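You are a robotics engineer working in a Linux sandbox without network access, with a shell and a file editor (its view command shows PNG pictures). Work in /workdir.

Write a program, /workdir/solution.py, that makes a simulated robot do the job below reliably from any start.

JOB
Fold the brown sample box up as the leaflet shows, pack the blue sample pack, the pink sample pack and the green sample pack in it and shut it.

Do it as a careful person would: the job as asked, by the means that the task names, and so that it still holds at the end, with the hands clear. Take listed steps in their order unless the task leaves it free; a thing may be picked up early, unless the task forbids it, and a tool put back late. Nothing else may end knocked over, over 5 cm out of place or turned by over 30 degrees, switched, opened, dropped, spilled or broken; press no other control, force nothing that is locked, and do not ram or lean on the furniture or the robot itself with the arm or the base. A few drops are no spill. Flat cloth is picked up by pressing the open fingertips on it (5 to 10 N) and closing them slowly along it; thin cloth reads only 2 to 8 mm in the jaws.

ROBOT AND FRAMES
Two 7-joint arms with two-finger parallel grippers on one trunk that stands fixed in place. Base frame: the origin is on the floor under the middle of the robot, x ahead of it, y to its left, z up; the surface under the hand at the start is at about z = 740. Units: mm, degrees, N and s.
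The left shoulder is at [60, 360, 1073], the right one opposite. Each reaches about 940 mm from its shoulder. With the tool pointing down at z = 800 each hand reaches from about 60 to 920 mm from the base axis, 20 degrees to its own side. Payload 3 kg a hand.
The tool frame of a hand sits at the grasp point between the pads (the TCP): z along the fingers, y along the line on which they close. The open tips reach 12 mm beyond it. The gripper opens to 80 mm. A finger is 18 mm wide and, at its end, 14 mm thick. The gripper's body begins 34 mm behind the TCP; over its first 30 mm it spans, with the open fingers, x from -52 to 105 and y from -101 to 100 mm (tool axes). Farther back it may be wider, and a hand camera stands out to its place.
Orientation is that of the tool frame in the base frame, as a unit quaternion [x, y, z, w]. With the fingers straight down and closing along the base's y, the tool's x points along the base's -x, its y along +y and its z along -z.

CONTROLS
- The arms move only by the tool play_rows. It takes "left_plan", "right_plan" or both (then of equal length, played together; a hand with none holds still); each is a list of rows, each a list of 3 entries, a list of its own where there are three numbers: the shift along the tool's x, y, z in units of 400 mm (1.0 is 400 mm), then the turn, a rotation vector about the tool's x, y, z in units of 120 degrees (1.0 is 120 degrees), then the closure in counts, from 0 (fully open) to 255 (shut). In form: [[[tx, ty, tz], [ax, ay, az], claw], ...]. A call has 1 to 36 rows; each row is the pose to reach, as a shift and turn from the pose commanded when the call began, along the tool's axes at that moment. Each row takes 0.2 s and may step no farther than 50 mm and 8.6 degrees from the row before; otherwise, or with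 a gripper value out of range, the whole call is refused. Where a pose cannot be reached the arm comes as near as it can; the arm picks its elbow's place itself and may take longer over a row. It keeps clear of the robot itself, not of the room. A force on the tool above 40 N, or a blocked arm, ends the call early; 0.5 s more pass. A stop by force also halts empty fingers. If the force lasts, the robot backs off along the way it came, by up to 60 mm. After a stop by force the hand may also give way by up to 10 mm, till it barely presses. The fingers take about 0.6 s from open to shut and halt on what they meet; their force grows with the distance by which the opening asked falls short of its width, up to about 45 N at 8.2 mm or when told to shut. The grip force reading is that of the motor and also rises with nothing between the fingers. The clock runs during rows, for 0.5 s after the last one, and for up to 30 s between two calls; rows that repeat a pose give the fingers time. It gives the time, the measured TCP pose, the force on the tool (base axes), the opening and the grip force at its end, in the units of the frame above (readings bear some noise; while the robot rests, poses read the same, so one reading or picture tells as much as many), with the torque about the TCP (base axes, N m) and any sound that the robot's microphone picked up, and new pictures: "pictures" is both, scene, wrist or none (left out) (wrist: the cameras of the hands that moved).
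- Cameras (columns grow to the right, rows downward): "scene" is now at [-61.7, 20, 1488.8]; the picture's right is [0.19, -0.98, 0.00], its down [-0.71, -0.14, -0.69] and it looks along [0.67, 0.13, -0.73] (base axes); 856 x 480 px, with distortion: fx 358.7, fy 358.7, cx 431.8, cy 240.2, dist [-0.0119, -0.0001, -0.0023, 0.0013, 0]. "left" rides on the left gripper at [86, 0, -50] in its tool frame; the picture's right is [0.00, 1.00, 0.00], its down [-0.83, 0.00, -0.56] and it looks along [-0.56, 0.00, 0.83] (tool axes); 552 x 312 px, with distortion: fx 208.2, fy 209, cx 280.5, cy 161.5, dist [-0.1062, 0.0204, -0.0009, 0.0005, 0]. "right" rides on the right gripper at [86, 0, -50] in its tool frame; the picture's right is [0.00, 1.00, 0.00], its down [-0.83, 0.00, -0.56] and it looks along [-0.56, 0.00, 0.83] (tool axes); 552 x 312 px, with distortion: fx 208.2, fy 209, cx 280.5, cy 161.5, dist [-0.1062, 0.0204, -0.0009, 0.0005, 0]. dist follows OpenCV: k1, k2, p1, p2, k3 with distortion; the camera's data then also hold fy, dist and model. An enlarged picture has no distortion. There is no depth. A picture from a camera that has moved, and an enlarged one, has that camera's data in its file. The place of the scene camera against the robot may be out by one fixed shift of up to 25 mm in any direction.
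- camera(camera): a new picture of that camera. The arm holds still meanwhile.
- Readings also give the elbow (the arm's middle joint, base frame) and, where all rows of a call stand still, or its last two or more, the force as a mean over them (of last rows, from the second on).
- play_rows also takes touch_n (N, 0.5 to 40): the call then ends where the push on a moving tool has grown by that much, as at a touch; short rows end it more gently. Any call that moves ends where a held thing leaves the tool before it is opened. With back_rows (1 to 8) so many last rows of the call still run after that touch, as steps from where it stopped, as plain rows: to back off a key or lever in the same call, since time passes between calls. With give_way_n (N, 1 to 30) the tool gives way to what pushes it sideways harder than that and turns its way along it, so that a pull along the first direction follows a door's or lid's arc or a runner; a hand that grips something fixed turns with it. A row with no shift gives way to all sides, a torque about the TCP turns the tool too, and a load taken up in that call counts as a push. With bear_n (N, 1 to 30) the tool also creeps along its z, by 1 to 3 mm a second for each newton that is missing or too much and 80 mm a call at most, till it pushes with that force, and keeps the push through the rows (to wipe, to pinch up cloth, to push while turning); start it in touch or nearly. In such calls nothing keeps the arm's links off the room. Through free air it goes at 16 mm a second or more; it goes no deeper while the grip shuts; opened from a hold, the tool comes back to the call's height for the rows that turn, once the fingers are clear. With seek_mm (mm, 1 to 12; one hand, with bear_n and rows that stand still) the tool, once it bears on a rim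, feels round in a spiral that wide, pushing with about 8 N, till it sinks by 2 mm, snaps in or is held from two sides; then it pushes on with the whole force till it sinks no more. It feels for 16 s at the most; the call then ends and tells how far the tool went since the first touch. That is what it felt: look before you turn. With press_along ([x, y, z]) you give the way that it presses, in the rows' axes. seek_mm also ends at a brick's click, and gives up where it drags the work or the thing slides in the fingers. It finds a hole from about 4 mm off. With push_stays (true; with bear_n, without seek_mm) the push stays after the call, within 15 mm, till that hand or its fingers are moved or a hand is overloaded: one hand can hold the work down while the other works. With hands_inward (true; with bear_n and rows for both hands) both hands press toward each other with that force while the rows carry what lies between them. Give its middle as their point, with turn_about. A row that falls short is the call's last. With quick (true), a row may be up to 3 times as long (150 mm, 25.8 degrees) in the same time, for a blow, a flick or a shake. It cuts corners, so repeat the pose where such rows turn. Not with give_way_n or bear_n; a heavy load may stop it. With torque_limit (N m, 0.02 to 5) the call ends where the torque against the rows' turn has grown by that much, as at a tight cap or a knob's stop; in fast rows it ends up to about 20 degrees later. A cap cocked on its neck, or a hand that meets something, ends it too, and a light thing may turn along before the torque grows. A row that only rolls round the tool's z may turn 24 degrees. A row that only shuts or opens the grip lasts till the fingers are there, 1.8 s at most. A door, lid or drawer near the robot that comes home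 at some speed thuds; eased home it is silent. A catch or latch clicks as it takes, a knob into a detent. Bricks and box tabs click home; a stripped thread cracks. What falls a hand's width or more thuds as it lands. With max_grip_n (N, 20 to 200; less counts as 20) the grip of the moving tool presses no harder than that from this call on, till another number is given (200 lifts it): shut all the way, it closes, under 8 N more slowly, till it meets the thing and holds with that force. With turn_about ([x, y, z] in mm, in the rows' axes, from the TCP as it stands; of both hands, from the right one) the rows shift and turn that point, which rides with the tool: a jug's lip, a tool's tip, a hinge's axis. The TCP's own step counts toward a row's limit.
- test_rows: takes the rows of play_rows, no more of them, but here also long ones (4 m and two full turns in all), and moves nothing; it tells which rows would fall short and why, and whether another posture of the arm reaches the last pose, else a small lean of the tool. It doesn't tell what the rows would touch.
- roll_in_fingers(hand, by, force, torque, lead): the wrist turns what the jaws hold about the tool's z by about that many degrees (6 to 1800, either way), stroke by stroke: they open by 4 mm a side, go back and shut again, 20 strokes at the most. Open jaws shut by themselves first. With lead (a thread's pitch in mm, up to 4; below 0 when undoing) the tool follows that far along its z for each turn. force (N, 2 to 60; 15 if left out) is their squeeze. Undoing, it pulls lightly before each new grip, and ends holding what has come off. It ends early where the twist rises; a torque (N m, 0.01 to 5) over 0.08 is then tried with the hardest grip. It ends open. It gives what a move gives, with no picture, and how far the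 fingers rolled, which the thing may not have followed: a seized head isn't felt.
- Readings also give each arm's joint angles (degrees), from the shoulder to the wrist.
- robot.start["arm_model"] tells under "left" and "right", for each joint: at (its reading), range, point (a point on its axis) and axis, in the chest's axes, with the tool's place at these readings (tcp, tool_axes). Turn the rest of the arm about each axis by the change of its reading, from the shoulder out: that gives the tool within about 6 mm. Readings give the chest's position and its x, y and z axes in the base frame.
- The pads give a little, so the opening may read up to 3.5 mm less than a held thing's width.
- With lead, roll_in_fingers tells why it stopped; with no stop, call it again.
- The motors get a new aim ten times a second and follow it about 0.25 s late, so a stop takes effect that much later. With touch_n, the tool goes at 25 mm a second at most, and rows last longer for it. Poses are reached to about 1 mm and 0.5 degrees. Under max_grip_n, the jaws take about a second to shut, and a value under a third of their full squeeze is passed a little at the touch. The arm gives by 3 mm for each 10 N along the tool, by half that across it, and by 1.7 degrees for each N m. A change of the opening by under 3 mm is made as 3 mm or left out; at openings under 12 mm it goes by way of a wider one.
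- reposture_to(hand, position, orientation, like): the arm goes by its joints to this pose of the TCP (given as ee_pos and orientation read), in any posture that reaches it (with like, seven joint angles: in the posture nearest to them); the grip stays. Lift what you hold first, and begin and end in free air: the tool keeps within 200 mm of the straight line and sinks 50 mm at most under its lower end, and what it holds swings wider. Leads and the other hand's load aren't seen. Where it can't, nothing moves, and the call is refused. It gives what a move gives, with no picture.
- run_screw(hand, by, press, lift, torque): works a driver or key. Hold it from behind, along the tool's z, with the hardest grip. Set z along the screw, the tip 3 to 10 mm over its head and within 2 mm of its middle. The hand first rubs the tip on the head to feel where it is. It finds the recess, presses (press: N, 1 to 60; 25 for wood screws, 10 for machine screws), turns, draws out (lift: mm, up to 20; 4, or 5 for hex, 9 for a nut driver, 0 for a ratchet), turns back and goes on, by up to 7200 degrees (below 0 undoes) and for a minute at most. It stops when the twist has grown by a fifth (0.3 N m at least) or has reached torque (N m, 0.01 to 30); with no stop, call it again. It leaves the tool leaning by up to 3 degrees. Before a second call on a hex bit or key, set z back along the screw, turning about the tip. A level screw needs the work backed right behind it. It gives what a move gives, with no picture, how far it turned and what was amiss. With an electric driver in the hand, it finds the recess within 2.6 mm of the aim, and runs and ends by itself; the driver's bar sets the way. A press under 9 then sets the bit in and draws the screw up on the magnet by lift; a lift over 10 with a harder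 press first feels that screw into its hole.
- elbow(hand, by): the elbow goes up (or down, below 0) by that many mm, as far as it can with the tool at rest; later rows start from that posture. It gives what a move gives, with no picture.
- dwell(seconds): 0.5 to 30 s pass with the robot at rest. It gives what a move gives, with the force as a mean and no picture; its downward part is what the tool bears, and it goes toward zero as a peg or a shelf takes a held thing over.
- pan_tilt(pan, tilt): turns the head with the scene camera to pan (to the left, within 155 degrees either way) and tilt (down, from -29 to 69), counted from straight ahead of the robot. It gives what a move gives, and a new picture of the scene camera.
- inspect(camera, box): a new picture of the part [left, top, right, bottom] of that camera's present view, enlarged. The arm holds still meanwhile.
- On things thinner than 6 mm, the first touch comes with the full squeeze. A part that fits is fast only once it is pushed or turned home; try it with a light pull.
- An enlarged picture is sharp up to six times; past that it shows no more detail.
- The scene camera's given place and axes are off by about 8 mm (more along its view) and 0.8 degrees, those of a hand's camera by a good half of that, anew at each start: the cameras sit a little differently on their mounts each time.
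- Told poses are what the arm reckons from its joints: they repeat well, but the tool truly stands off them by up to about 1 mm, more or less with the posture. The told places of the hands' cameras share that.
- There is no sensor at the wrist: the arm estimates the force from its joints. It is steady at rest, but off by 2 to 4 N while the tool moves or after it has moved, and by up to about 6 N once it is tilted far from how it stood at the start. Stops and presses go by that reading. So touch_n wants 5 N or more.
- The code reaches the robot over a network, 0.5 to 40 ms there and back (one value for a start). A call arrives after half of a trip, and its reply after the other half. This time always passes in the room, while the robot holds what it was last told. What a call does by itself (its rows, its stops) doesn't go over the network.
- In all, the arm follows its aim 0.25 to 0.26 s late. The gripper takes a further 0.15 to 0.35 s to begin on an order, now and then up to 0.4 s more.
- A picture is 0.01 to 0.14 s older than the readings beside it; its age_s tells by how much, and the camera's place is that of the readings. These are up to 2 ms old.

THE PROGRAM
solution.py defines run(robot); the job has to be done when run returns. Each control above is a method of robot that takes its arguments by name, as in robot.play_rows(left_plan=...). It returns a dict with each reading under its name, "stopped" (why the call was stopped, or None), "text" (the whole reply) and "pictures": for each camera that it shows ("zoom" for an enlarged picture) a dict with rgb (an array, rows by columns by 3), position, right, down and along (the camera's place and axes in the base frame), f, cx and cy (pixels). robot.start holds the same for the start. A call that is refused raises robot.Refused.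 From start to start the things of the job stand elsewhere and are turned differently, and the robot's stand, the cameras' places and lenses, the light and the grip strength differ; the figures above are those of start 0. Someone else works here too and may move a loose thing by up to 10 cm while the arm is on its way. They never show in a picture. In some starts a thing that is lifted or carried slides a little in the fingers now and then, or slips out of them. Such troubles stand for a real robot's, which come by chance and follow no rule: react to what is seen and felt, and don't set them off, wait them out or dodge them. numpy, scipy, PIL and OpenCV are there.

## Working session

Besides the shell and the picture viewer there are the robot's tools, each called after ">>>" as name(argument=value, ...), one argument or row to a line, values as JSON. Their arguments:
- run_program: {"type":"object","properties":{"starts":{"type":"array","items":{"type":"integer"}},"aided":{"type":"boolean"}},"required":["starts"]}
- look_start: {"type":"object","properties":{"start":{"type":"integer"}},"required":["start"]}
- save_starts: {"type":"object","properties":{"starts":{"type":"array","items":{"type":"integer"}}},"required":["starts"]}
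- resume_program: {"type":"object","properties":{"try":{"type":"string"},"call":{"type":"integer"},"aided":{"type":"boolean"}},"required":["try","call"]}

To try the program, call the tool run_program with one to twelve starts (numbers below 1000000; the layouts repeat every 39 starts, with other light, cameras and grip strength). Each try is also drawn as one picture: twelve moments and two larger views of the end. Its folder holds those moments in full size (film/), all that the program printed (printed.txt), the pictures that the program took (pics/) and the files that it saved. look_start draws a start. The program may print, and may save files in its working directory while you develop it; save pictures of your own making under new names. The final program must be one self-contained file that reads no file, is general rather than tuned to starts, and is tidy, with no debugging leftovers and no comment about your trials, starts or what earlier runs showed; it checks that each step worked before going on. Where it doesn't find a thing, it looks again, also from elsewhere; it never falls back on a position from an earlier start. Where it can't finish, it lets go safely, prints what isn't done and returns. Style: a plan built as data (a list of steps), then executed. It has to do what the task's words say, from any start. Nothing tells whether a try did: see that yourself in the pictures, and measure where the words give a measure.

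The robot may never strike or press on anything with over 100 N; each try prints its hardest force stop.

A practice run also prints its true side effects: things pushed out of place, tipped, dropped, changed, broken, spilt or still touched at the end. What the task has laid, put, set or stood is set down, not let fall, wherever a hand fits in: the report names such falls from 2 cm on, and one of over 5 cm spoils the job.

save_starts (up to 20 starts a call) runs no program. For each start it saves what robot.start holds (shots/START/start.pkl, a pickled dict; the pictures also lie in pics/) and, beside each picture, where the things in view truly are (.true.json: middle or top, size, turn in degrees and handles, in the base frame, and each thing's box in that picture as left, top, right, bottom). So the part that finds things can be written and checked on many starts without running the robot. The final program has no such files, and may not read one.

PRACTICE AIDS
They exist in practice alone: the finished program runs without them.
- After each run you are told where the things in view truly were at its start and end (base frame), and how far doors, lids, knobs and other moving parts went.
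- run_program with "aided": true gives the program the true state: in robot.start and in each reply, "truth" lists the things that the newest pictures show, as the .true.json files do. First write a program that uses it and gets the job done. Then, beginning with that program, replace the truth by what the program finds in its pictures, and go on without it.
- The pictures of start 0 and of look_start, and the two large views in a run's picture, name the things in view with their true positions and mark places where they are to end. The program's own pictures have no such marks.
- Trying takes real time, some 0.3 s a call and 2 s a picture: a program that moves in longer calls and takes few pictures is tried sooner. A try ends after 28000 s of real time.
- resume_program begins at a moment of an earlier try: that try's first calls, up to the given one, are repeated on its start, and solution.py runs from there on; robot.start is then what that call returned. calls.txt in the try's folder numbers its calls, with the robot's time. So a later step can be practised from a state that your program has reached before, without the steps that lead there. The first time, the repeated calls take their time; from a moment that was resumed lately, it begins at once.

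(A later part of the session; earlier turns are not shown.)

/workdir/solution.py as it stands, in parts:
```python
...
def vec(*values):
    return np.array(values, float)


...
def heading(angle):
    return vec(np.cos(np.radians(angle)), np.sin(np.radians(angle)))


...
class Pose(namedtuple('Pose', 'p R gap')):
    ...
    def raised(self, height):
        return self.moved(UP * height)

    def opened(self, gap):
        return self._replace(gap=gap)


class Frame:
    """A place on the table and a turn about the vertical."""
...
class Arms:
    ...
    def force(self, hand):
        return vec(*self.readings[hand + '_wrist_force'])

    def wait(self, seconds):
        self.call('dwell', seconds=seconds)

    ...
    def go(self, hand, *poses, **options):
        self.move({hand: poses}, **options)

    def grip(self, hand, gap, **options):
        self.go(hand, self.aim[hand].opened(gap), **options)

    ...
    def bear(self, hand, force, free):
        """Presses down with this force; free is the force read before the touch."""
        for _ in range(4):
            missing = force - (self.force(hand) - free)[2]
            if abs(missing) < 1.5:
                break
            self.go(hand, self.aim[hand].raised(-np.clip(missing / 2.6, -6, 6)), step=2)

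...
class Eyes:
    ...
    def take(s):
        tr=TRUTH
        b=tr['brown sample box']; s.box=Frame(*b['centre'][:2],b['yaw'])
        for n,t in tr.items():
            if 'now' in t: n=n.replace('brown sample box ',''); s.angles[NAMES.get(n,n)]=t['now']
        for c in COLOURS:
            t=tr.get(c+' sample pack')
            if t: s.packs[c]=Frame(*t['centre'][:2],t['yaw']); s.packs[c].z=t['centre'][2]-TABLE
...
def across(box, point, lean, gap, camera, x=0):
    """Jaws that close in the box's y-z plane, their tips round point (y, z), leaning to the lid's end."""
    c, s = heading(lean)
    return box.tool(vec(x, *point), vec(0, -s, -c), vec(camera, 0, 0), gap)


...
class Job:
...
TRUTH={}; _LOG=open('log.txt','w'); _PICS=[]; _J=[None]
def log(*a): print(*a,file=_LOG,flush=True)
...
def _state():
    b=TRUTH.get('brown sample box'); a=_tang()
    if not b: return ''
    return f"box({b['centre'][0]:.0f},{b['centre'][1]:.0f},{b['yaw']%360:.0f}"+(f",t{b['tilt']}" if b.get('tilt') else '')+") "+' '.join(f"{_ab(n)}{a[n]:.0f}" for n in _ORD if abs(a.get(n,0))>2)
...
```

```bash
cd /workdir; for r in 033 034 035 036 037; do echo == $r; ls runs/${r}_* | head -20 | tr '\n' ' '; echo; cut -c1-210 runs/${r}_*/log.txt | tail -32; done
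```

```text
== 033
calls.txt film film.png log.txt pics printed.txt solution.py 
 L[255.1 -602.8 191.3] f[-1.0 0.4 -0.4] w0 R[14.9 367.4 189.8] f[1.5 1.6 1.1] w20 |  | box 0 0 2 y0 t0  taken
[array([   0. , -183. ,    1.4]), array([ -25.7, -192.4,    7.2]), array([   6.2, -199.9,    1.4]), array([ -19.6, -209.3,    7.2])]
down L[-6.3 -201.2 14.5] f[0.3 0.8 0.4] w0 R[-0.5 15.0 15.1] f[3.1 7.5 22.6] w0 | LBE=81 LFE=80 LS=79 RBE=80 RFE=80 RS=79 | box -1 -1 1 y0 t0 
in L[-6.6 -194.7 14.5] f[-0.9 -4.3 1.5] w0 | LBE=81 LFE=80 LS=79 RBE=80 RFE=80 RS=79 | box -1 -1 1 y0 t0 
in L[-6.6 -194.7 14.5] f[-0.9 -4.3 1.5] w0 R[-0.6 14.9 15.1] f[3.1 7.6 22.9] w0 | LBE=81 LFE=80 LS=79 RBE=80 RFE=80 RS=79 | box -1 -1 1 y0 t0 
a48 L[-7.0 -182.0 51.2] f[1.9 -12.4 2.5] w0 | FW=7 IW=15 LBE=81 LFE=80 LS=79 RBE=80 RFE=80 RS=79 WT=16 | box -1 -1 1 y0 t0 
a64 L[-7.1 -168.7 59.1] f[1.1 -5.8 4.9] w0 | IW=15 LBE=81 LFE=80 LS=79 RBE=80 RFE=80 RS=79 WT=46 | box -1 -1 1 y0 t0 
a80 L[-6.8 -154.0 64.5] f[-1.1 -4.6 4.9] w0 | IW=14 LBE=81 LFE=80 LS=79 RBE=80 RFE=80 RS=79 WT=66 | box -1 -1 1 y0 t0 
a92 L[-6.6 -143.5 64.5] f[-0.7 -0.7 3.1] w0 | IW=12 LBE=81 LFE=80 LS=79 RBE=80 RFE=80 RS=79 WT=79 | box -1 -1 1 y0 t0 
a100 L[-6.7 -136.8 64.9] f[3.4 -1.9 2.0] w0 | IW=12 LBE=81 LFE=80 LS=79 RBE=80 RFE=80 RS=79 WT=86 | box -1 -1 1 y0 t0 
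off L[-6.3 -180.8 68.8] f[0.9 1.5 -0.2] w0 | LBE=81 LFE=80 LS=79 RBE=80 RFE=80 RS=79 WT=41 | box -1 -1 1 y0 t0 
pre L[-44.1 -230.6 72.5] f[0.5 0.1 0.3] w35 R[93.4 53.4 36.0] f[0.0 -0.1 1.0] w30 | LBE=81 LFE=80 RBE=80 RFE=80 RS=79 WT=41 | box -1 -1 1 y0 t0 
pinch L[-44.0 -230.6 72.6] f[0.4 0.1 0.2] w35 R[93.4 53.4 36.2] f[0.7 1.0 9.0] w3 | LBE=81 LFE=80 RBE=80 RFE=80 RS=86 WT=41 | box -1 -0 1 y0 t0 
== 034
calls.txt film film.png log.txt pics printed.txt solution.py 
 L[255.1 -602.8 191.3] f[-1.0 0.4 -0.4] w0 R[14.9 367.4 189.8] f[1.5 1.6 1.1] w20 |  | box 0 0 2 y0 t0  taken
down L[-6.6 -201.0 14.5] f[0.2 0.1 -0.3] w0 R[-1.1 34.6 15.3] f[1.8 6.2 23.3] w0 | LBE=81 LFE=80 LS=79 RBE=80 RFE=80 RS=79 | box -1 -1 1 y0 t0 
in L[-6.3 -194.4 14.3] f[0.7 -3.6 1.4] w0 | LBE=81 LFE=80 LS=79 RBE=80 RFE=80 RS=79 | box -1 -1 1 y0 t0 
a20 L[-6.1 -188.1 47.5] f[0.8 -5.4 -0.3] w0 | FW=13 IW=6 LBE=81 LFE=80 LS=79 RBE=80 RFE=80 RS=79 WT=8 | box -1 -1 1 y0 t0 
a40 L[-6.0 -169.7 79.3] f[-2.0 -3.6 -0.4] w0 | FW=32 IW=8 LBE=81 LFE=80 LS=79 RBE=80 RFE=80 RS=79 WT=9 | box -1 -1 1 y0 t0 
a66 L[-6.1 -133.5 107.0] f[-0.3 -0.4 -1.6] w0 | FW=59 IW=8 LBE=81 LFE=81 LS=79 RBE=80 RFE=81 RS=78 WT=9 | box -1 -1 1 y0 t0 
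off L[-6.3 -208.0 111.8] f[1.8 0.3 0.4] w0 | FW=24 LBE=81 LFE=80 LS=79 RBE=80 RFE=80 RS=78 | box -1 -1 1 y0 t0 
pinch L[-44.3 -225.3 44.7] f[1.4 1.2 -1.6] w35 R[93.6 53.0 36.6] f[1.7 3.3 7.7] w3 | FW=24 LBE=81 LFE=80 RBE=80 RFE=80 RS=86 | box -1 -1 1 y0 t0 
raise L[-44.7 -165.3 91.6] f[-2.5 -3.8 1.5] w34 | FW=51 IW=7 LBE=81 LFE=80 RBE=80 RFE=84 RS=86 WT=8 | box -1 1 1 y-1 t0 
up L[-43.9 -104.3 93.9] f[-1.1 -2.0 -2.9] w35 | FW=90 IW=6 LBE=81 LFE=91 LS=77 RBE=80 RFE=90 RS=86 WT=7 | box -1 1 2 y-1 t0 
over L[-44.3 -85.5 85.5] f[0.9 -2.4 1.6] w35 | FW=91 IW=13 LBE=81 LFE=95 LS=77 RBE=80 RFE=93 RS=86 WT=26 | box -1 2 1 y-1 t0 
over2 L[-44.1 -74.6 73.6] f[-0.5 -2.7 1.8] w35 | FW=91 IW=14 LBE=81 LFE=99 LS=80 RBE=80 RFE=96 RS=86 WT=46 | box -1 2 1 y-1 t0 
flat L[-43.9 -69.8 63.4] f[-1.1 -1.4 4.3] w35 | FW=91 IW=13 LBE=81 LFE=102 LS=84 RBE=80 RFE=96 RS=86 WT=64 | box -1 2 1 y-1 t0 
down L[-44.6 -67.0 50.6] f[1.9 -1.8 7.3] w35 | FW=91 IW=45 LBE=81 LFE=94 LS=87 RBE=80 RFE=95 RS=87 WT=68 | box -2 1 1 y-1 t0 
down L[-44.0 -63.5 36.6] f[-0.7 -0.6 3.4] w36 | FW=89 IW=69 LBE=81 LFE=92 LS=87 RBE=80 RFE=92 RS=87 WT=68 | box -2 1 1 y-1 t0 
pinch1 L[-43.6 -71.3 31.4] f[-1.8 -0.6 2.4] w24 | FW=89 IW=89 LBE=81 LFE=90 LS=87 RBE=80 RFE=90 RS=87 WT=67 | box -1 -0 1 y0 t0 
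pinch2 L[-43.7 -77.7 29.7] f[-0.1 -1.7 5.1] w9 | FW=90 IW=110 LBE=81 LFE=90 LS=88 RBE=80 RFE=90 RS=88 WT=70 | box -1 -0 1 y-1 t0 
open L[-43.3 -77.3 30.6] f[0.0 1.6 2.1] w40 | FW=88 IW=95 LBE=81 LFE=89 LS=87 RBE=80 RFE=89 RS=87 WT=58 | box -1 -1 1 y0 t0 
away L[-43.8 -77.4 92.9] f[-0.0 0.1 -0.9] w40 | FW=51 IW=60 LBE=81 LFE=80 LS=80 RBE=80 RFE=84 RS=86 WT=38 | box -0 -2 1 y0 t0 
== 035
calls.txt film film.png log.txt pics printed.txt solution.py 
 L[-40.6 -65.6 36.6] f[-0.7 -0.6 3.4] w36 R[93.8 53.6 36.5] f[-1.2 2.4 7.4] w3 |  | box 0 0 1 y0 t0 
pinch1 L[-43.8 -71.9 28.8] f[-1.6 0.9 0.7] w23 | FW=89 IW=95 LBE=81 LFE=90 LS=87 RBE=80 RFE=90 RS=87 WT=64 | box 1 0 1 y0 t0 stopped in row 5 (left hand): the held thing left the tool; the comman
pinch2 L[-44.6 -76.9 27.5] f[-0.2 2.0 3.1] w14 | FW=89 IW=106 LBE=81 LFE=90 LS=88 RBE=80 RFE=90 RS=88 WT=66 | box 0 -1 1 y0 t0 
z9 L[-45.3 -78.3 21.4] f[0.8 1.8 1.9] w14 | FW=90 IW=108 LBE=81 LFE=90 LS=88 RBE=80 RFE=90 RS=88 WT=65 | box 1 -2 1 y1 t0 
z6 L[-45.6 -78.2 19.2] f[-0.8 2.8 3.1] w14 | FW=90 IW=109 LBE=81 LFE=90 LS=88 RBE=80 RFE=90 RS=88 WT=65 | box 1 -2 1 y1 t0 
z4 L[-45.6 -78.2 19.1] f[1.3 1.9 6.6] w14 | FW=90 IW=109 LBE=81 LFE=90 LS=88 RBE=80 RFE=90 RS=88 WT=65 | box 1 -2 1 y1 t0 
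z2 L[-45.8 -78.1 19.0] f[3.2 0.7 10.7] w14 | FW=90 IW=108 LBE=81 LFE=90 LS=88 RBE=80 RFE=90 RS=88 WT=66 | box 1 -2 1 y1 t0 
z0 L[-45.9 -78.0 18.8] f[6.4 -0.4 14.9] w14 | FW=90 IW=106 LBE=81 LFE=90 LS=88 RBE=80 RFE=90 RS=88 WT=68 | box 1 -2 1 y1 t0 
shut L[-46.4 -78.7 18.5] f[3.2 -1.5 12.5] w9 | FW=90 IW=110 LBE=81 LFE=90 LS=88 RBE=80 RFE=90 RS=88 WT=70 | box 1 -1 1 y0 t0 
open L[-46.2 -78.8 19.0] f[-1.1 2.0 5.7] w40 | FW=90 IW=95 LBE=81 LFE=90 LS=88 RBE=80 RFE=90 RS=88 WT=65 | box 2 -0 1 y0 t0 
away L[-45.7 -78.9 91.1] f[-0.1 0.8 -1.8] w40 | FW=51 IW=63 LBE=81 LFE=80 LS=80 RBE=80 RFE=84 RS=86 WT=38 | box 0 -1 2 y1 t0 
== 036
calls.txt film film.png log.txt pics printed.txt solution.py 
 L[-40.6 -65.6 36.6] f[-0.7 -0.6 3.4] w36 R[93.8 53.6 36.5] f[-1.2 2.4 7.4] w3 |  | box 0 0 1 y0 t0 
pinch1 L[-43.6 -73.0 27.7] f[0.6 0.1 3.7] w22 | FW=89 IW=94 LBE=81 LFE=90 LS=88 RBE=80 RS=87 WT=67 | box 1 -1 1 y0 t0 
pinch2 L[-44.0 -76.9 26.4] f[-1.5 -2.0 0.1] w13 | FW=90 IW=106 LBE=81 LFE=90 LS=88 RBE=80 RS=88 WT=69 | box 1 0 2 y0 t0 stopped in row 5 (left hand): the held thing left the tool; the commanded pose is now the 
rel L[-44.5 -77.1 25.9] f[-0.8 -1.3 -2.2] w13 R[82.7 92.4 105.8] f[0.1 3.1 -1.2] w30 | FW=90 IW=106 LBE=81 LFE=90 LS=88 RBE=80 RS=88 WT=69 | box 1 -1 2 y0 t0 
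z9 L[-45.8 -78.5 21.7] f[-0.9 0.1 0.1] w13 | FW=90 IW=108 LBE=81 LFE=90 LS=88 RBE=80 RS=88 WT=68 | box 1 -2 1 y0 t0 
z6 L[-45.6 -78.7 19.0] f[-0.4 -0.4 1.8] w13 | FW=90 IW=108 LBE=81 LFE=90 LS=88 RBE=80 RS=88 WT=67 | box 1 -2 1 y0 t0 
z4 L[-45.9 -77.7 18.8] f[-0.7 -1.6 4.7] w13 | FW=90 IW=108 LBE=81 LFE=90 LS=88 RBE=80 RS=88 WT=67 | box 0 -1 1 y0 t0 
z2 L[-46.5 -77.5 18.7] f[-0.3 -0.4 8.7] w13 | FW=90 IW=107 LBE=81 LFE=90 LS=88 RBE=80 RS=88 WT=68 | box 0 -1 1 y0 t0 
z0 L[-46.5 -77.5 18.5] f[1.2 -1.3 11.0] w13 | FW=90 IW=106 LBE=81 LFE=90 LS=88 RBE=80 RS=88 WT=69 | box 0 -1 1 y0 t0 
shut L[-47.0 -77.8 18.4] f[0.6 -3.6 12.1] w9 | FW=90 IW=109 LBE=81 LFE=90 LS=88 RBE=80 RS=88 WT=71 | box -1 -0 2 y0 t0 
open L[-46.5 -77.9 18.2] f[-2.2 0.4 4.9] w40 | FW=90 IW=105 LBE=81 LFE=90 LS=88 RBE=80 RFE=90 RS=88 WT=73 | box 0 0 2 y0 t0 
away L[-45.4 -78.0 90.2] f[-1.1 -0.6 -1.4] w40 | FW=90 IW=105 LBE=81 LFE=90 LS=88 RBE=80 RFE=90 RS=88 WT=73 | box 0 0 2 y0 t0 
== 037
calls.txt film film.png log.txt pics printed.txt solution.py 
 L[-45.4 -78.0 90.3] f[-1.1 -0.6 -1.4] w40 R[82.8 92.2 105.9] f[-0.1 2.8 -0.7] w30 |  | box 0 0 2 y0 t0 
over L[-10.0 -78.1 72.4] f[-1.7 3.3 -1.0] w0 | FW=90 IW=105 LBE=81 LFE=90 LS=88 RBE=80 RS=88 WT=73 | box 0 0 2 y0 t0 
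z50 L[-10.3 -78.4 64.5] f[0.8 1.3 3.2] w0 | FW=90 IW=105 LBE=81 LFE=90 LS=88 RBE=80 RS=88 WT=74 | box 0 0 2 y0 t0 
{'wall top': 73.7, 'inner wall': 105.1, 'left side': 88.5, 'front wall': 89.7} [595.0, -77.0, 768.0] [595.0, -77.0, 791.0]
z46 L[-10.3 -77.7 63.9] f[2.9 0.6 10.1] w0 | FW=90 IW=102 LBE=81 LFE=90 LS=89 RBE=80 RS=89 WT=77 | box 0 0 1 y0 t0 
{'wall top': 77.0, 'inner wall': 102.0, 'left side': 88.6, 'front wall': 89.8} [595.0, -77.0, 767.0] [595.0, -77.0, 791.0]
z43 L[-10.4 -77.3 63.4] f[4.9 -0.9 14.1] w0 | FW=90 IW=99 LBE=81 LFE=90 LS=89 RBE=80 RS=89 WT=80 | box -0 1 1 y0 t0  heard: click, click
{'wall top': 80.3, 'inner wall': 98.8, 'left side': 88.8, 'front wall': 90.5} [595.0, -78.0, 767.0] [595.0, -78.0, 791.0]
z40 L[-10.5 -77.2 63.3] f[6.7 -1.8 20.7] w0 | FW=91 IW=98 LBE=81 LFE=91 LS=89 RBE=80 RS=89 WT=80 | box -1 1 1 y0 t0 
{'wall top': 80.5, 'inner wall': 98.5, 'left side': 88.8, 'front wall': 90.6} [595.0, -78.0, 767.0] [595.0, -78.0, 791.0]
z38 L[-10.6 -77.3 63.2] f[7.6 -2.2 22.3] w0 | FW=91 IW=97 LBE=81 LFE=90 LS=89 RBE=80 RS=89 WT=82 | box -1 1 1 y0 t0 
{'wall top': 82.0, 'inner wall': 97.0, 'left side': 88.9, 'front wall': 90.6} [595.0, -78.0, 767.0] [595.0, -78.0, 790.0]
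z36 L[-10.6 -77.1 62.9] f[9.1 -3.0 26.3] w0 | FW=91 IW=94 LBE=81 LFE=90 LS=89 RBE=80 RS=89 WT=85 | box -1 1 1 y0 t0 
{'wall top': 84.6, 'inner wall': 94.5, 'left side': 89.0, 'front wall': 90.6} [595.0, -78.0, 766.0] [595.0, -78.0, 790.0]
dict_keys(['stopped', 'text', 'clock', 'left_ee_pos', 'left_orientation', 'left_wrist_force', 'left_ft_torque', 'left_grip_width', 'left_gripper_force', 'left_joint angles', 'left_elbow', 'right_ee_pos', 'right
left_elbow: [353.1, 276.9, 1192.0]
right_ee_pos: [468.6, -499.7, 931.7]
right_orientation: [-0.705, 0.709, 0.0, 0.001]
right_wrist_force: [-0.7, -0.7, 0.6]
right_ft_torque: [0.12, 0.17, -0.07]
right_grip_width: 29.7
right_gripper_force: 0.1
right_joint angles: [-115.7, 51.1, 96.3, 144.2, -60.6, 62.5, -66.2]
right_elbow: [29.0, -612.0, 1278.1]
left joints allow a turn about the tool's z of: [260.0, -120.0]
chest position: [-0.8, 0.1, 1073.1]
chest axes: [[1.0, 0.0, 0.0007], [0.0, 1.0, -0.0002], [-0.0007, 0.0002, 1.0]]
head pan, tilt: [4.6, 49.2]
off L[-10.4 -78.3 83.1] f[0.4 1.3 0.5] w0 | FW=89 IW=94 LBE=81 LFE=90 LS=89 RBE=80 RS=89 WT=85 | box 0 0 2 y0 t0 
 L[269.6 -600.0 191.4] f[-0.3 0.3 -1.2] w0 R[11.3 365.9 191.0] f[-0.1 0.2 1.5] w30 |  | box 0 0 2 y0 t0 
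```

```bash
cd /workdir; ls -lt dev | head -40; grep -n "latch\|click\|def roll\|def front" dev/*.py | head -20
```

```text
total 156
-rw-r--r-- 1 agent agent 1319 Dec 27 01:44 t1.py
-rw-r--r-- 1 agent agent 2046 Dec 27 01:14 e31.py
-rw-r--r-- 1 agent agent 1780 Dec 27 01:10 e30.py
-rw-r--r-- 1 agent agent 1067 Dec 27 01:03 e29.py
-rw-r--r-- 1 agent agent 8426 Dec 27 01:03 lib2.py
-rw-r--r-- 1 agent agent  639 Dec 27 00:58 e28.py
-rw-r--r-- 1 agent agent 2066 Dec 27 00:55 e27.py
-rw-r--r-- 1 agent agent 1469 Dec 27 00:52 e26.py
-rw-r--r-- 1 agent agent 5392 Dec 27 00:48 lib1.py
-rw-r--r-- 1 agent agent  931 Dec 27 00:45 e25.py
-rw-r--r-- 1 agent agent 1295 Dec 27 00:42 e24.py
-rw-r--r-- 1 agent agent  951 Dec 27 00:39 e23.py
-rw-r--r-- 1 agent agent 1482 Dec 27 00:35 e22.py
-rw-r--r-- 1 agent agent  878 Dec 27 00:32 e21.py
-rw-r--r-- 1 agent agent 1040 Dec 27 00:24 e20.py
-rw-r--r-- 1 agent agent  506 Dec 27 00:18 e19.py
-rw-r--r-- 1 agent agent  696 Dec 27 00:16 e18.py
-rw-r--r-- 1 agent agent 6076 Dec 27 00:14 lib0.py
-rw-r--r-- 1 agent agent  719 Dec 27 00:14 e17.py
-rw-r--r-- 1 agent agent 1993 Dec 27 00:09 e16.py
-rw-r--r-- 1 agent agent 1239 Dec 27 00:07 e14.py
-rw-r--r-- 1 agent agent 1812 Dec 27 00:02 e15.py
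-rw-r--r-- 1 agent agent  236 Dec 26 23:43 e13.py
-rw-r--r-- 1 agent agent  334 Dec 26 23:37 e11.py
-rw-r--r-- 1 agent agent 1062 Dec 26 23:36 e12.py
-rw-r--r-- 1 agent agent  847 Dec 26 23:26 e10.py
-rw-r--r-- 1 agent agent  415 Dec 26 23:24 e8.py
-rw-r--r-- 1 agent agent  857 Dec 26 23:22 e9.py
-rw-r--r-- 1 agent agent 2274 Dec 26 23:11 e6.py
-rw-r--r-- 1 agent agent 1375 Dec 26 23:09 e7.py
-rw-r--r-- 1 agent agent 1161 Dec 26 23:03 e5.py
-rw-r--r-- 1 agent agent 1999 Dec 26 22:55 e4.py
-rw-r--r-- 1 agent agent  278 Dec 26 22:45 e3.py
-rw-r--r-- 1 agent agent 1472 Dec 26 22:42 e2.py
-rw-r--r-- 1 agent agent  715 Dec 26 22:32 e1.py
```

```bash
cd /workdir; tail -32 runs/036_start30/solution.py; ls runs/036_start30/pics runs/037_start30/pics runs/060_start30/pics | head -60; ls start0/pics pics | head -30
```

```text
            rows.append(E(e,0))
            if len(rows)>=7 and cuts: g.move({hl:rows}); rows=[]; st(g,B,f'e{e:.0f}',hl[0].upper())
        g.move({hl:rows}); g.take(g.robot.dwell(seconds=wait)); st(g,B,'top',hl[0].upper())
        g.move({hl:[E(e,0) for e in np.linspace(top,90,9)[1:]]}); st(g,B,'back',hl[0].upper())
        g.move({hl:[E(90,20)]*3+[E(90,20,50)]}); st(g,B,'off',''); log(g.r[hl+'_joint angles'])
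    g.move({hh:[H(70)]})

def sidegrip(B,sx,y,gap,up=0,sig=86,r=24,tilt=0):
    s=np.radians(sig); er=A(sx*np.cos(s),0,np.sin(s)); t=np.radians(tilt)
    z=-er*np.cos(t)-A(0,1,0)*np.sin(t)
    return B(A(sx*91.5,y,T/2)+er*(r+up)-z*TIP),B.F(z,A(0,1,0)),gap

def chain(a1,a2,d):
    D=lambda a:A(-np.cos(np.radians(a)),np.sin(np.radians(a)))
    return A(-81.6,T/2)+48.1*D(a1)+6.8*D(a1+a2)+d*D(a1+2*a2)+T/2*D(a1+2*a2-90)
def jaw(B,x,pt,tau,gap,at='Ai',cam=1):
    t=np.radians(tau); z=A(0,np.sin(t),-np.cos(t)); o=A(0,-np.cos(t),-np.sin(t))
    k={'Ao':FT+gap/2,'Ai':gap/2,'mid':0,'Bi':-gap/2}[at]
    return B(A(x,*pt)+o*k-z*TIP),B.F(z,A(cam,0,0)),gap
def run(robot):
    g=Rig(robot); g.cam('scene'); B=truebox(g); st(g,B); X=-45
    g.gap['left']=35; g.gap['right']=0
    J=lambda pt,tau,at,gap:jaw(B,X,pt,tau,gap,at)
    def go(tag,rows): g.move({'left':rows},step=4); st(g,B,tag,'L')
    go('pinch1',[J((-83.5,17),0,'Bi',22)]*3)
    go('pinch2',[J((-77.5,15),0,'mid',13)]*4)
    g.move({'right':[(*g.cmd['right'],30)]*3+[(g.cmd['right'][0]+A(0,-40,70),g.cmd['right'][1],30)]}); st(g,B,'rel')
    for z in (9,6,4,2,0):
        go(f'z{z}',[J((-77.8,z),0,'mid',13)])
    go('shut',[J((-77.8,0),0,'mid',0)]*3); view(g,B,(0,-70,40),60)
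    go('open',[J((-78.2,4),0,'mid',40)]*4)
    g.move({'left':[J((-78.2,80),0,'mid',40)]}); st(g,B,'away','L'); view(g,B,(0,-70,40),60)
runs/036_start30/pics:
125_scene.json
125_scene.png
136_scene.json
136_scene.png
137_zoom.json
137_zoom.png
140_zoom.json
140_zoom.png

runs/037_start30/pics:
141_scene.json
141_scene.png
153_scene.json
153_scene.png
154_scene.json
154_scene.png
155_zoom.json
155_zoom.png
156_zoom.json
156_zoom.png

runs/060_start30/pics:
176_zoom.json
176_zoom.png
179_scene.json
179_scene.png
180_scene.json
180_scene.png
181_scene.json
181_scene.png
182_zoom.json
182_zoom.png
184_scene.json
184_scene.png
185_zoom.json
185_zoom.png
209_scene.json
209_scene.png
210_zoom.json
210_zoom.png
212_scene.json
212_scene.png
213_zoom.json
213_zoom.png
218_scene.json
218_scene.png
219_zoom.json
219_zoom.png
221_scene.json
221_scene.png
222_zoom.json
222_zoom.png
227_scene.json
227_scene.png
228_zoom.json
228_zoom.png
pics:

start0/pics:
000_left.json
000_left.png
000_right.json
000_right.png
000_scene.json
000_scene.png
```

View /workdir/runs/037_start30/pics/156_zoom.png

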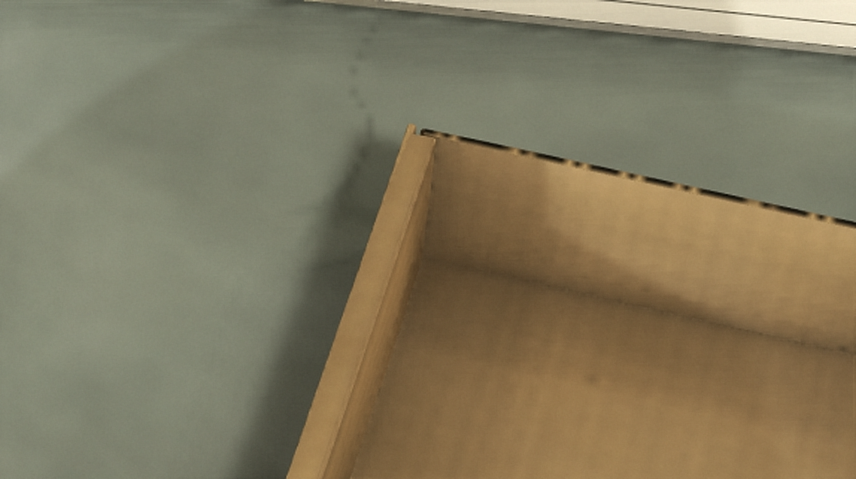

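View /workdir/runs/036_start30/pics/137_zoom.png

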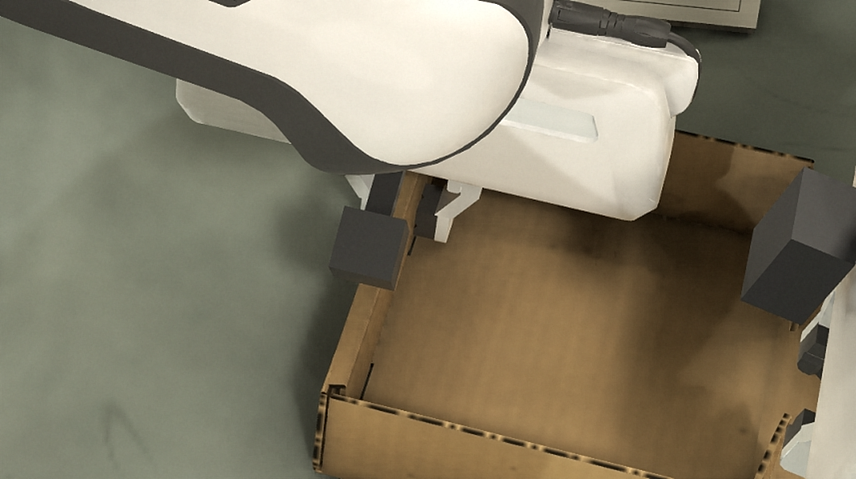

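```bash
cd /workdir; sed -n 158,170p runs/060_start30/calls.txt; cat > mx <<'E'
#!/bin/bash
# usage: ./mx eyes expfile   (experiment appended after the debug overlay)
cd /workdir; ./mk $1 "VERBOSE=('',)"; cat dev/xh.py $2 >> solution.py; python3 -m py_compile solution.py
E
chmod +x mx
cat > dev/xh.py <<'E'
def setup(robot,box=None):
    job=Job(robot); _J[0]=job; a=job.arms
    for t in robot.start.get('truth') or []: TRUTH[t['name']]=t
    job.eyes.take()
    if box: job.eyes.box=Frame(*box)
    return job,a,job.eyes.box
def run(robot):
    try: exp(robot)
    except Exception: log(_tb.format_exc())
E
cat > dev/x1.py <<'E'
def exp(robot):
    job,arms,box=setup(robot,(530,-42,179))
    def jaws(point, lean, at, gap=35): return across(box, point - at * heading(lean), -lean, gap, 1, x=-45)
    arms.aim['left']=arms.aim['left'].opened(13); arms.aim['right']=arms.aim['right'].opened(0)
    free=arms.force('left')
    arms.go('left', jaws(vec(-77.8, 3), 0, 0, 13), step=3)
    log('shut'); arms.grip('left',0)
    log('bear'); arms.bear('left',30,free); arms.wait(1); log(_state(),arms.force('left'))
    log('lighter'); arms.grip('left',0,max_grip_n=20); arms.wait(1); log(_state(),arms.force('left'))
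    log('open with bear_n'); arms.go('left',*[arms.aim['left'].opened(15)]*4,bear_n=27,max_grip_n=200)
    arms.wait(1); log(_state(),arms.force('left'),arms.clicks)
    arms.go('left',arms.aim['left'].raised(1)); arms.go('left',arms.aim['left'].raised(12),step=3)
    arms.grip('left',40)
    arms.go('left',arms.aim['left'].raised(60),step=15)
E
./mx b_truth dev/x1.py
```

```text
158 267.2 s play_rows
159 269.4 s play_rows
160 270.1 s play_rows
161 271.7 s play_rows
162 273.4 s play_rows
163 274.6 s play_rows
164 275.7 s play_rows
165 276.5 s play_rows
166 278.9 s play_rows
167 280.2 s play_rows
168 281.7 s play_rows
169 282.9 s play_rows
170 284.2 s play_rows
```

>>> resume_program(
  try="060_start30",
  call=161,
  aided=true,
)

```text
start 30: the program ran to its end; ended at 289 s after 13 calls; force stops 0; side effects: sample box right side is still touched; picture: runs/061_start30/film.png
truly, at the start (base frame, mm): brown sample box middle [572.0, -144.0, 741.0], turned 167.0 degrees; blue sample pack middle [436.0, 266.0, 749.0], turned 95.0 degrees; brown sample box inside top [572.0, -146.0, 743.0], turned 167.0 degrees; pink sample pack middle [534.0, 167.0, 749.0], turned -6.0 degrees; green sample pack middle [673.0, 184.0, 749.0], turned -93.0 degrees; brown sample box right side middle [459.0, -119.0, 741.0], turned to 0.0 degrees (shut 90.0, open 0.0); brown sample box back wall middle [549.0, -248.0, 741.0], turned to -0.0 degrees (shut 90.0, open 0.0); brown sample box right back ear middle [436.0, -221.0, 741.0], turned to 0.0 degrees (shut 90.0, open 0.0); brown sample box front wall middle [596.0, -41.0, 741.0], turned to -0.0 degrees (shut 90.0, open 0.0); brown sample box right front ear middle [483.0, -14.0, 741.0], turned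 to -0.0 degrees (shut 90.0, open 0.0); brown sample box left side middle [685.0, -170.0, 741.0], turned to 0.0 degrees (shut 90.0, open 0.0); brown sample box wall top middle [602.0, -15.0, 741.0], turned to -0.0 degrees (shut 90.0, open 0.0); brown sample box left back ear middle [662.0, -273.0, 741.0], turned to 0.0 degrees (shut 90.0, open 0.0); brown sample box lid middle [527.0, -346.0, 741.0], turned to 0.0 degrees (shut 90.0, open 0.0); brown sample box right lid wing middle [423.0, -325.0, 741.0], turned to 0.0 degrees (shut 90.0, open 0.0); brown sample box inner wall middle [608.0, 12.0, 741.0], turned to 0.0 degrees (shut 90.0, open 0.0)
truly, at the end (base frame, mm): brown sample box middle [531.0, -43.0, 742.0], turned 179.0 degrees; blue sample pack middle [436.0, 266.0, 749.0], turned 95.0 degrees; brown sample box inside top [531.0, -44.0, 743.0], turned 179.0 degrees; pink sample pack middle [537.0, 239.0, 749.0], turned 90.0 degrees; green sample pack middle [683.0, 189.0, 749.0], turned -90.0 degrees; brown sample box right back ear middle [463.0, -124.0, 767.0], turned to 79.5 degrees (shut 90.0, open 0.0); brown sample box inner wall middle [533.0, 47.0, 795.0], turned to 66.4 degrees (shut 90.0, open 0.0); brown sample box right side middle [438.0, -41.0, 766.0], turned to 86.3 degrees (shut 90.0, open 0.0); brown sample box left front ear middle [601.0, 39.0, 771.0], turned to 79.9 degrees (shut 90.0, open 0.0); brown sample box wall top middle [533.0, 69.0, 783.0], turned to 38.6 degrees (shut 90.0, open 0.0); brown sample box front wall middle [533.0, 54.0, 760.0], turned to 51.4 degrees (shut 90.0, open 0.0); brown sample box left side middle [627.0, -45.0, 765.0], turned to 78.6 degrees (shut 90.0, open 0.0); brown sample box back wall middle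 [529.0, -148.0, 742.0], turned to 0.0 degrees (shut 90.0, open 0.0); brown sample box right front ear middle [469.0, 40.0, 767.0], turned to 84.4 degrees (shut 90.0, open 0.0); brown sample box right lid wing middle [421.0, -250.0, 742.0], turned to 0.5 degrees (shut 90.0, open 0.0); brown sample box lid middle [526.0, -249.0, 742.0], turned to -0.0 degrees (shut 90.0, open 0.0)
truly, parts that move: brown sample box right side turns from 90 (shut) to 0 (open) degrees: 0 at the start, 0 to 88.3 on the way, 86.3 at the end; brown sample box back wall turns from 90 (shut) to 0 (open) degrees: -0 at the start, -0 to 0.1 on the way, 0 at the end; brown sample box right back ear turns from 90 (shut) to 0 (open) degrees: 0 at the start, 0 to 79.6 on the way, 79.5 at the end; brown sample box front wall turns from 90 (shut) to 0 (open) degrees: -0 at the start, -0 to 90.5 on the way, 51.4 at the end; brown sample box right front ear turns from 90 (shut) to 0 (open) degrees: -0 at the start, -0 to 94.8 on the way, 84.4 at the end; brown sample box left side turns from 90 (shut) to 0 (open) degrees: 0 at the start, 0 to 88.3 on the way, 78.6 at the end; brown sample box wall top turns from 90 (shut) to 0 (open) degrees: -0 at the start, -0 to 69.1 on the way, 38.6 at the end; brown sample box left back ear turns from 90 (shut) to 0 (open) degrees: 0 at the start, 0 to 79.9 on the way, 79.6 at the end
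```

```bash
cd /workdir; ./L 1 200
```

```text
== /workdir/runs/061_start30
      1 L[-46.3 -78.8 19.1] f[1.4 -1.9 13.5] w13 box(529,-40,180) NS88 FS88 NFE90 FFE90 NBE80 FBE80 FW90 WT65 IW110
shut
      2 L[-46.2 -79.9 18.7] f[1.7 -3.4 11.5] w9 box(528,-41,179) NS88 FS88 NFE90 FFE90 NBE80 FBE80 FW90 WT67 IW113
bear
      3 L[-46.3 -79.7 18.7] f[5.8 -5.5 25.5] w9 box(528,-41,179) NS88 FS88 NFE90 FFE90 NBE80 FBE80 FW90 WT67 IW113
      4 L[-46.4 -79.7 18.7] f[7.2 -6.7 29.8] w9 box(528,-41,179) NS88 FS88 NFE90 FFE90 NBE80 FBE80 FW90 WT67 IW113
box(529,-41,179) NS88 FS88 NFE90 FFE90 NBE80 FBE80 FW90 WT67 IW112 [-6.7  6.4 29.7]
lighter
      6 L[-46.5 -79.5 18.7] f[7.2 -6.9 29.8] w9 box(529,-41,179) NS88 FS88 NFE90 FFE90 NBE80 FBE80 FW90 WT67 IW112
box(529,-41,179) NS88 FS88 NFE90 FFE90 NBE80 FBE80 FW90 WT68 IW112 [-6.7  6.5 29.7]
open with bear_n
      8 L[-47.3 -78.4 18.4] f[5.0 -4.3 28.7] w15 box(529,-41,179) NS88 FS88 NFE90 FFE90 NBE80 FBE80 FW90 WT69 IW106
box(529,-41,179) NS88 FS88 NFE90 FFE90 NBE80 FBE80 FW90 WT69 IW106 [-4.4  4.2 28.6] 0
      10 L[-47.4 -78.3 18.4] f[4.1 -3.8 26.5] w15 box(529,-41,179) NS88 FS88 NFE90 FFE90 NBE80 FBE80 FW90 WT69 IW106
      11 L[-46.0 -79.0 19.3] f[-1.5 1.9 2.5] w15 box(528,-41,180) NS88 FS88 NFE90 FFE90 NBE80 FBE80 FW90 WT66 IW108
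      12 L[-45.9 -79.0 19.8] f[-1.1 0.8 3.2] w40 box(529,-41,180) NS87 FS87 NFE90 FFE90 NBE80 FBE80 FW89 WT59 IW101
      13 L[-45.1 -79.7 79.2] f[-0.5 1.0 -1.5] w39 box(531,-43,179) NS86 FS79 NFE84 FFE80 NBE80 FBE80 FW52 WT39 IW66
```

```bash
cd /workdir; cat > dev/x1.py <<'E'
def exp(robot):
    job,arms,box=setup(robot,(530,-42,179))
    def jaws(point, lean, at, gap=35): return across(box, point - at * heading(lean), -lean, gap, 1, x=-45)
    arms.aim['left']=arms.aim['left'].opened(13); arms.aim['right']=arms.aim['right'].opened(0)
    free=arms.force('left')
    arms.go('left', jaws(vec(-77.8, 0), 0, 0, 13), step=3)
    log('bear'); arms.bear('left',26,free); 
    log('shut'); arms.grip('left',0); arms.wait(1); log(_state(),arms.force('left'))
    log('open with bear_n'); arms.go('left',*[arms.aim['left'].opened(15)]*4,bear_n=27)
    arms.wait(1); log(_state(),arms.force('left'),arms.clicks)
    arms.go('left',arms.aim['left'].raised(1)); arms.go('left',arms.aim['left'].raised(12),step=3)
    arms.grip('left',40)
    arms.go('left',arms.aim['left'].raised(60),step=15)
E
./mx b_truth dev/x1.py
```

```text
(no output)
```

>>> resume_program(
  try="060_start30",
  call=161,
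  aided=true,
)

```text
start 30: the program ran to its end; ended at 286 s after 11 calls; force stops 0; side effects: sample box right side is still touched; picture: runs/062_start30/film.png
truly, at the start (base frame, mm): brown sample box middle [572.0, -144.0, 741.0], turned 167.0 degrees; blue sample pack middle [436.0, 266.0, 749.0], turned 95.0 degrees; brown sample box inside top [572.0, -146.0, 743.0], turned 167.0 degrees; pink sample pack middle [534.0, 167.0, 749.0], turned -6.0 degrees; green sample pack middle [673.0, 184.0, 749.0], turned -93.0 degrees; brown sample box right side middle [459.0, -119.0, 741.0], turned to 0.0 degrees (shut 90.0, open 0.0); brown sample box back wall middle [549.0, -248.0, 741.0], turned to -0.0 degrees (shut 90.0, open 0.0); brown sample box right back ear middle [436.0, -221.0, 741.0], turned to 0.0 degrees (shut 90.0, open 0.0); brown sample box front wall middle [596.0, -41.0, 741.0], turned to -0.0 degrees (shut 90.0, open 0.0); brown sample box right front ear middle [483.0, -14.0, 741.0], turned to -0.0 degrees (shut 90.0, open 0.0); brown sample box left side middle [685.0, -170.0, 741.0], turned to 0.0 degrees (shut 90.0, open 0.0); brown sample box wall top middle [602.0, -15.0, 741.0], turned to -0.0 degrees (shut 90.0, open 0.0); brown sample box left back ear middle [662.0, -273.0, 741.0], turned to 0.0 degrees (shut 90.0, open 0.0); brown sample box lid middle [527.0, -346.0, 741.0], turned to 0.0 degrees (shut 90.0, open 0.0); brown sample box right lid wing middle [423.0, -325.0, 741.0], turned to 0.0 degrees (shut 90.0, open 0.0); brown sample box inner wall middle [608.0, 12.0, 741.0], turned to 0.0 degrees (shut 90.0, open 0.0)
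truly, at the end (base frame, mm): brown sample box middle [531.0, -43.0, 742.0], turned 179.0 degrees; blue sample pack middle [436.0, 266.0, 749.0], turned 95.0 degrees; brown sample box inside top [531.0, -44.0, 743.0], turned 179.0 degrees; pink sample pack middle [537.0, 239.0, 749.0], turned 90.0 degrees; green sample pack middle [683.0, 189.0, 749.0], turned -90.0 degrees; brown sample box right back ear middle [463.0, -124.0, 767.0], turned to 79.5 degrees (shut 90.0, open 0.0); brown sample box inner wall middle [533.0, 48.0, 797.0], turned to 60.3 degrees (shut 90.0, open 0.0); brown sample box left front ear middle [601.0, 39.0, 771.0], turned to 80.0 degrees (shut 90.0, open 0.0); brown sample box right side middle [438.0, -41.0, 766.0], turned to 86.3 degrees (shut 90.0, open 0.0); brown sample box wall top middle [533.0, 69.0, 782.0], turned to 40.0 degrees (shut 90.0, open 0.0); brown sample box front wall middle [533.0, 54.0, 760.0], turned to 51.1 degrees (shut 90.0, open 0.0); brown sample box left side middle [627.0, -45.0, 765.0], turned to 78.7 degrees (shut 90.0, open 0.0); brown sample box back wall middle [529.0, -149.0, 742.0], turned to 0.0 degrees (shut 90.0, open 0.0); brown sample box right front ear middle [469.0, 40.0, 767.0], turned to 84.3 degrees (shut 90.0, open 0.0); brown sample box right lid wing middle [421.0, -250.0, 742.0], turned to 0.6 degrees (shut 90.0, open 0.0); brown sample box left back ear middle [599.0, -127.0, 770.0], turned to 79.6 degrees (shut 90.0, open 0.0)
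truly, parts that move: brown sample box right side turns from 90 (shut) to 0 (open) degrees: 0 at the start, 0 to 88.3 on the way, 86.3 at the end; brown sample box back wall turns from 90 (shut) to 0 (open) degrees: -0 at the start, -0 to -0 on the way, 0 at the end; brown sample box right back ear turns from 90 (shut) to 0 (open) degrees: 0 at the start, 0 to 79.6 on the way, 79.5 at the end; brown sample box front wall turns from 90 (shut) to 0 (open) degrees: -0 at the start, -0 to 89.8 on the way, 51.1 at the end; brown sample box right front ear turns from 90 (shut) to 0 (open) degrees: -0 at the start, -0 to 84.3 on the way, 84.3 at the end; brown sample box left side turns from 90 (shut) to 0 (open) degrees: 0 at the start, 0 to 88.3 on the way, 78.7 at the end; brown sample box wall top turns from 90 (shut) to 0 (open) degrees: -0 at the start, -0 to 70.5 on the way, 40 at the end; brown sample box left back ear turns from 90 (shut) to 0 (open) degrees: 0 at the start, 0 to 79.8 on the way, 79.6 at the end
```

```bash
cd /workdir; ./L 1 200
```

```text
== /workdir/runs/062_start30
      1 L[-46.6 -78.6 18.8] f[1.5 -1.2 17.1] w14 box(529,-40,180) NS88 FS88 NBE80 FBE80 FW90 WT68 IW107
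bear
      2 L[-46.6 -78.4 18.5] f[3.7 -2.7 23.8] w14 box(529,-40,180) NS88 FS88 NBE80 FBE80 FW90 WT70 IW105
      3 L[-46.7 -78.3 18.5] f[4.9 -3.7 26.5] w14 box(529,-40,180) NS88 FS88 NBE80 FBE80 FW90 WT70 IW104
shut
      4 L[-46.8 -78.7 18.5] f[4.3 -4.2 26.8] w13 box(529,-40,180) NS88 FS88 NBE80 FBE80 FW90 WT70 IW105
box(529,-41,179) NS88 FS88 NBE80 FBE80 FW90 WT70 IW106 [-3.9  4.1 26.9]
open with bear_n
      6 L[-47.1 -77.7 18.5] f[4.4 -3.8 28.3] w15 box(529,-41,179) NS88 FS88 NBE80 FBE80 FW90 WT70 IW105
box(529,-41,179) NS88 FS88 NBE80 FBE80 FW90 WT70 IW105 [-4.   3.6 28.4] 0
      8 L[-47.0 -77.8 18.5] f[3.0 -1.6 25.8] w15 box(529,-41,179) NS88 FS88 NBE80 FBE80 FW90 WT70 IW105
      9 L[-45.9 -78.8 18.9] f[-1.0 1.0 0.8] w16 box(528,-40,180) NS88 FS88 NBE80 FBE80 FW89 WT69 IW104
      10 L[-46.1 -78.8 19.4] f[-1.4 -0.2 1.2] w40 box(529,-41,180) NS87 FS87 NBE80 FBE80 FW88 WT63 IW96
      11 L[-45.3 -79.7 78.9] f[-0.3 1.5 1.4] w40 box(531,-43,179) NS86 FS79 NBE80 FBE80 FW51 WT40 IW60
```

```bash
cd /workdir; cat > dev/x1.py <<'E'
def exp(robot):
    job,arms,box=setup(robot,(530,-42,179))
    def jaws(point, lean, at, gap=35): return across(box, point - at * heading(lean), -lean, gap, 1, x=-45)
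    arms.aim['left']=arms.aim['left'].opened(13); arms.aim['right']=arms.aim['right'].opened(0)
    free=arms.force('left')
    arms.go('left', jaws(vec(-79.5, 9), 0, 0, 13), step=3)
    arms.grip('left',0)
    arms.go('left', jaws(vec(-79.5, 2), 0, 0, 0), step=3)
    for k in range(3):
        log('open with bear_n'); arms.go('left',*[arms.aim['left'].opened(15)]*6,bear_n=25)
        log('shut'); arms.go('left',*[arms.aim['left'].opened(0)]*6,bear_n=25)
    log('open with bear_n'); arms.go('left',*[arms.aim['left'].opened(15)]*6,bear_n=25)
    arms.go('left',arms.aim['left'].raised(1)); arms.go('left',arms.aim['left'].raised(12),step=3)
    arms.grip('left',40)
    arms.go('left',arms.aim['left'].raised(60),step=15)
E
./mx b_truth dev/x1.py
```

```text
(no output)
```

>>> resume_program(
  try="060_start30",
  call=161,
  aided=true,
)

```text
start 30: the program ran to its end; ended at 295 s after 15 calls; force stops 0; side effects: sample box right side is still touched; picture: runs/063_start30/film.png
truly, at the start (base frame, mm): brown sample box middle [572.0, -144.0, 741.0], turned 167.0 degrees; blue sample pack middle [436.0, 266.0, 749.0], turned 95.0 degrees; brown sample box inside top [572.0, -146.0, 743.0], turned 167.0 degrees; pink sample pack middle [534.0, 167.0, 749.0], turned -6.0 degrees; green sample pack middle [673.0, 184.0, 749.0], turned -93.0 degrees; brown sample box right side middle [459.0, -119.0, 741.0], turned to 0.0 degrees (shut 90.0, open 0.0); brown sample box back wall middle [549.0, -248.0, 741.0], turned to -0.0 degrees (shut 90.0, open 0.0); brown sample box right back ear middle [436.0, -221.0, 741.0], turned to 0.0 degrees (shut 90.0, open 0.0); brown sample box front wall middle [596.0, -41.0, 741.0], turned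 to -0.0 degrees (shut 90.0, open 0.0); brown sample box right front ear middle [483.0, -14.0, 741.0], turned to -0.0 degrees (shut 90.0, open 0.0); brown sample box left side middle [685.0, -170.0, 741.0], turned to 0.0 degrees (shut 90.0, open 0.0); brown sample box wall top middle [602.0, -15.0, 741.0], turned to -0.0 degrees (shut 90.0, open 0.0); brown sample box left back ear middle [662.0, -273.0, 741.0], turned to 0.0 degrees (shut 90.0, open 0.0); brown sample box lid middle [527.0, -346.0, 741.0], turned to 0.0 degrees (shut 90.0, open 0.0); brown sample box right lid wing middle [423.0, -325.0, 741.0], turned to 0.0 degrees (shut 90.0, open 0.0); brown sample box inner wall middle [608.0, 12.0, 741.0], turned to 0.0 degrees (shut 90.0, open 0.0)
truly, at the end (base frame, mm): brown sample box middle [530.0, -41.0, 742.0], turned 179.0 degrees; blue sample pack middle [436.0, 266.0, 749.0], turned 95.0 degrees; brown sample box inside top [530.0, -43.0, 743.0], turned 179.0 degrees; pink sample pack middle [537.0, 239.0, 749.0], turned 90.0 degrees; green sample pack middle [683.0, 189.0, 749.0], turned -90.0 degrees; brown sample box right back ear middle [462.0, -123.0, 767.0], turned to 79.5 degrees (shut 90.0, open 0.0); brown sample box inner wall middle [531.0, 48.0, 795.0], turned to 66.3 degrees (shut 90.0, open 0.0); brown sample box left front ear middle [599.0, 41.0, 771.0], turned to 80.0 degrees (shut 90.0, open 0.0); brown sample box right side middle [437.0, -40.0, 766.0], turned to 86.5 degrees (shut 90.0, open 0.0); brown sample box wall top middle [531.0, 70.0, 783.0], turned to 39.8 degrees (shut 90.0, open 0.0); brown sample box front wall middle [531.0, 56.0, 761.0], turned to 51.6 degrees (shut 90.0, open 0.0); brown sample box left side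 middle [626.0, -42.0, 765.0], turned to 78.7 degrees (shut 90.0, open 0.0); brown sample box back wall middle [529.0, -147.0, 742.0], turned to 0.0 degrees (shut 90.0, open 0.0); brown sample box right front ear middle [467.0, 41.0, 767.0], turned to 84.6 degrees (shut 90.0, open 0.0); brown sample box right lid wing middle [422.0, -249.0, 742.0], turned to 0.9 degrees (shut 90.0, open 0.0); brown sample box left back ear middle [599.0, -125.0, 770.0], turned to 79.6 degrees (shut 90.0, open 0.0)
truly, parts that move: brown sample box right side turns from 90 (shut) to 0 (open) degrees: 0 at the start, 0 to 88.3 on the way, 86.5 at the end; brown sample box back wall turns from 90 (shut) to 0 (open) degrees: -0 at the start, -0.1 to -0 on the way, 0 at the end; brown sample box right back ear turns from 90 (shut) to 0 (open) degrees: 0 at the start, 0 to 79.6 on the way, 79.5 at the end; brown sample box front wall turns from 90 (shut) to 0 (open) degrees: -0 at the start, -0 to 90.5 on the way, 51.6 at the end; brown sample box right front ear turns from 90 (shut) to 0 (open) degrees: -0 at the start, -0 to 84.6 on the way, 84.6 at the end; brown sample box left side turns from 90 (shut) to 0 (open) degrees: 0 at the start, 0 to 88.4 on the way, 78.7 at the end; brown sample box wall top turns from 90 (shut) to 0 (open) degrees: -0 at the start, -0 to 70.1 on the way, 39.8 at the end; brown sample box left back ear turns from 90 (shut) to 0 (open) degrees: 0 at the start, 0 to 79.8 on the way, 79.6 at the end
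```

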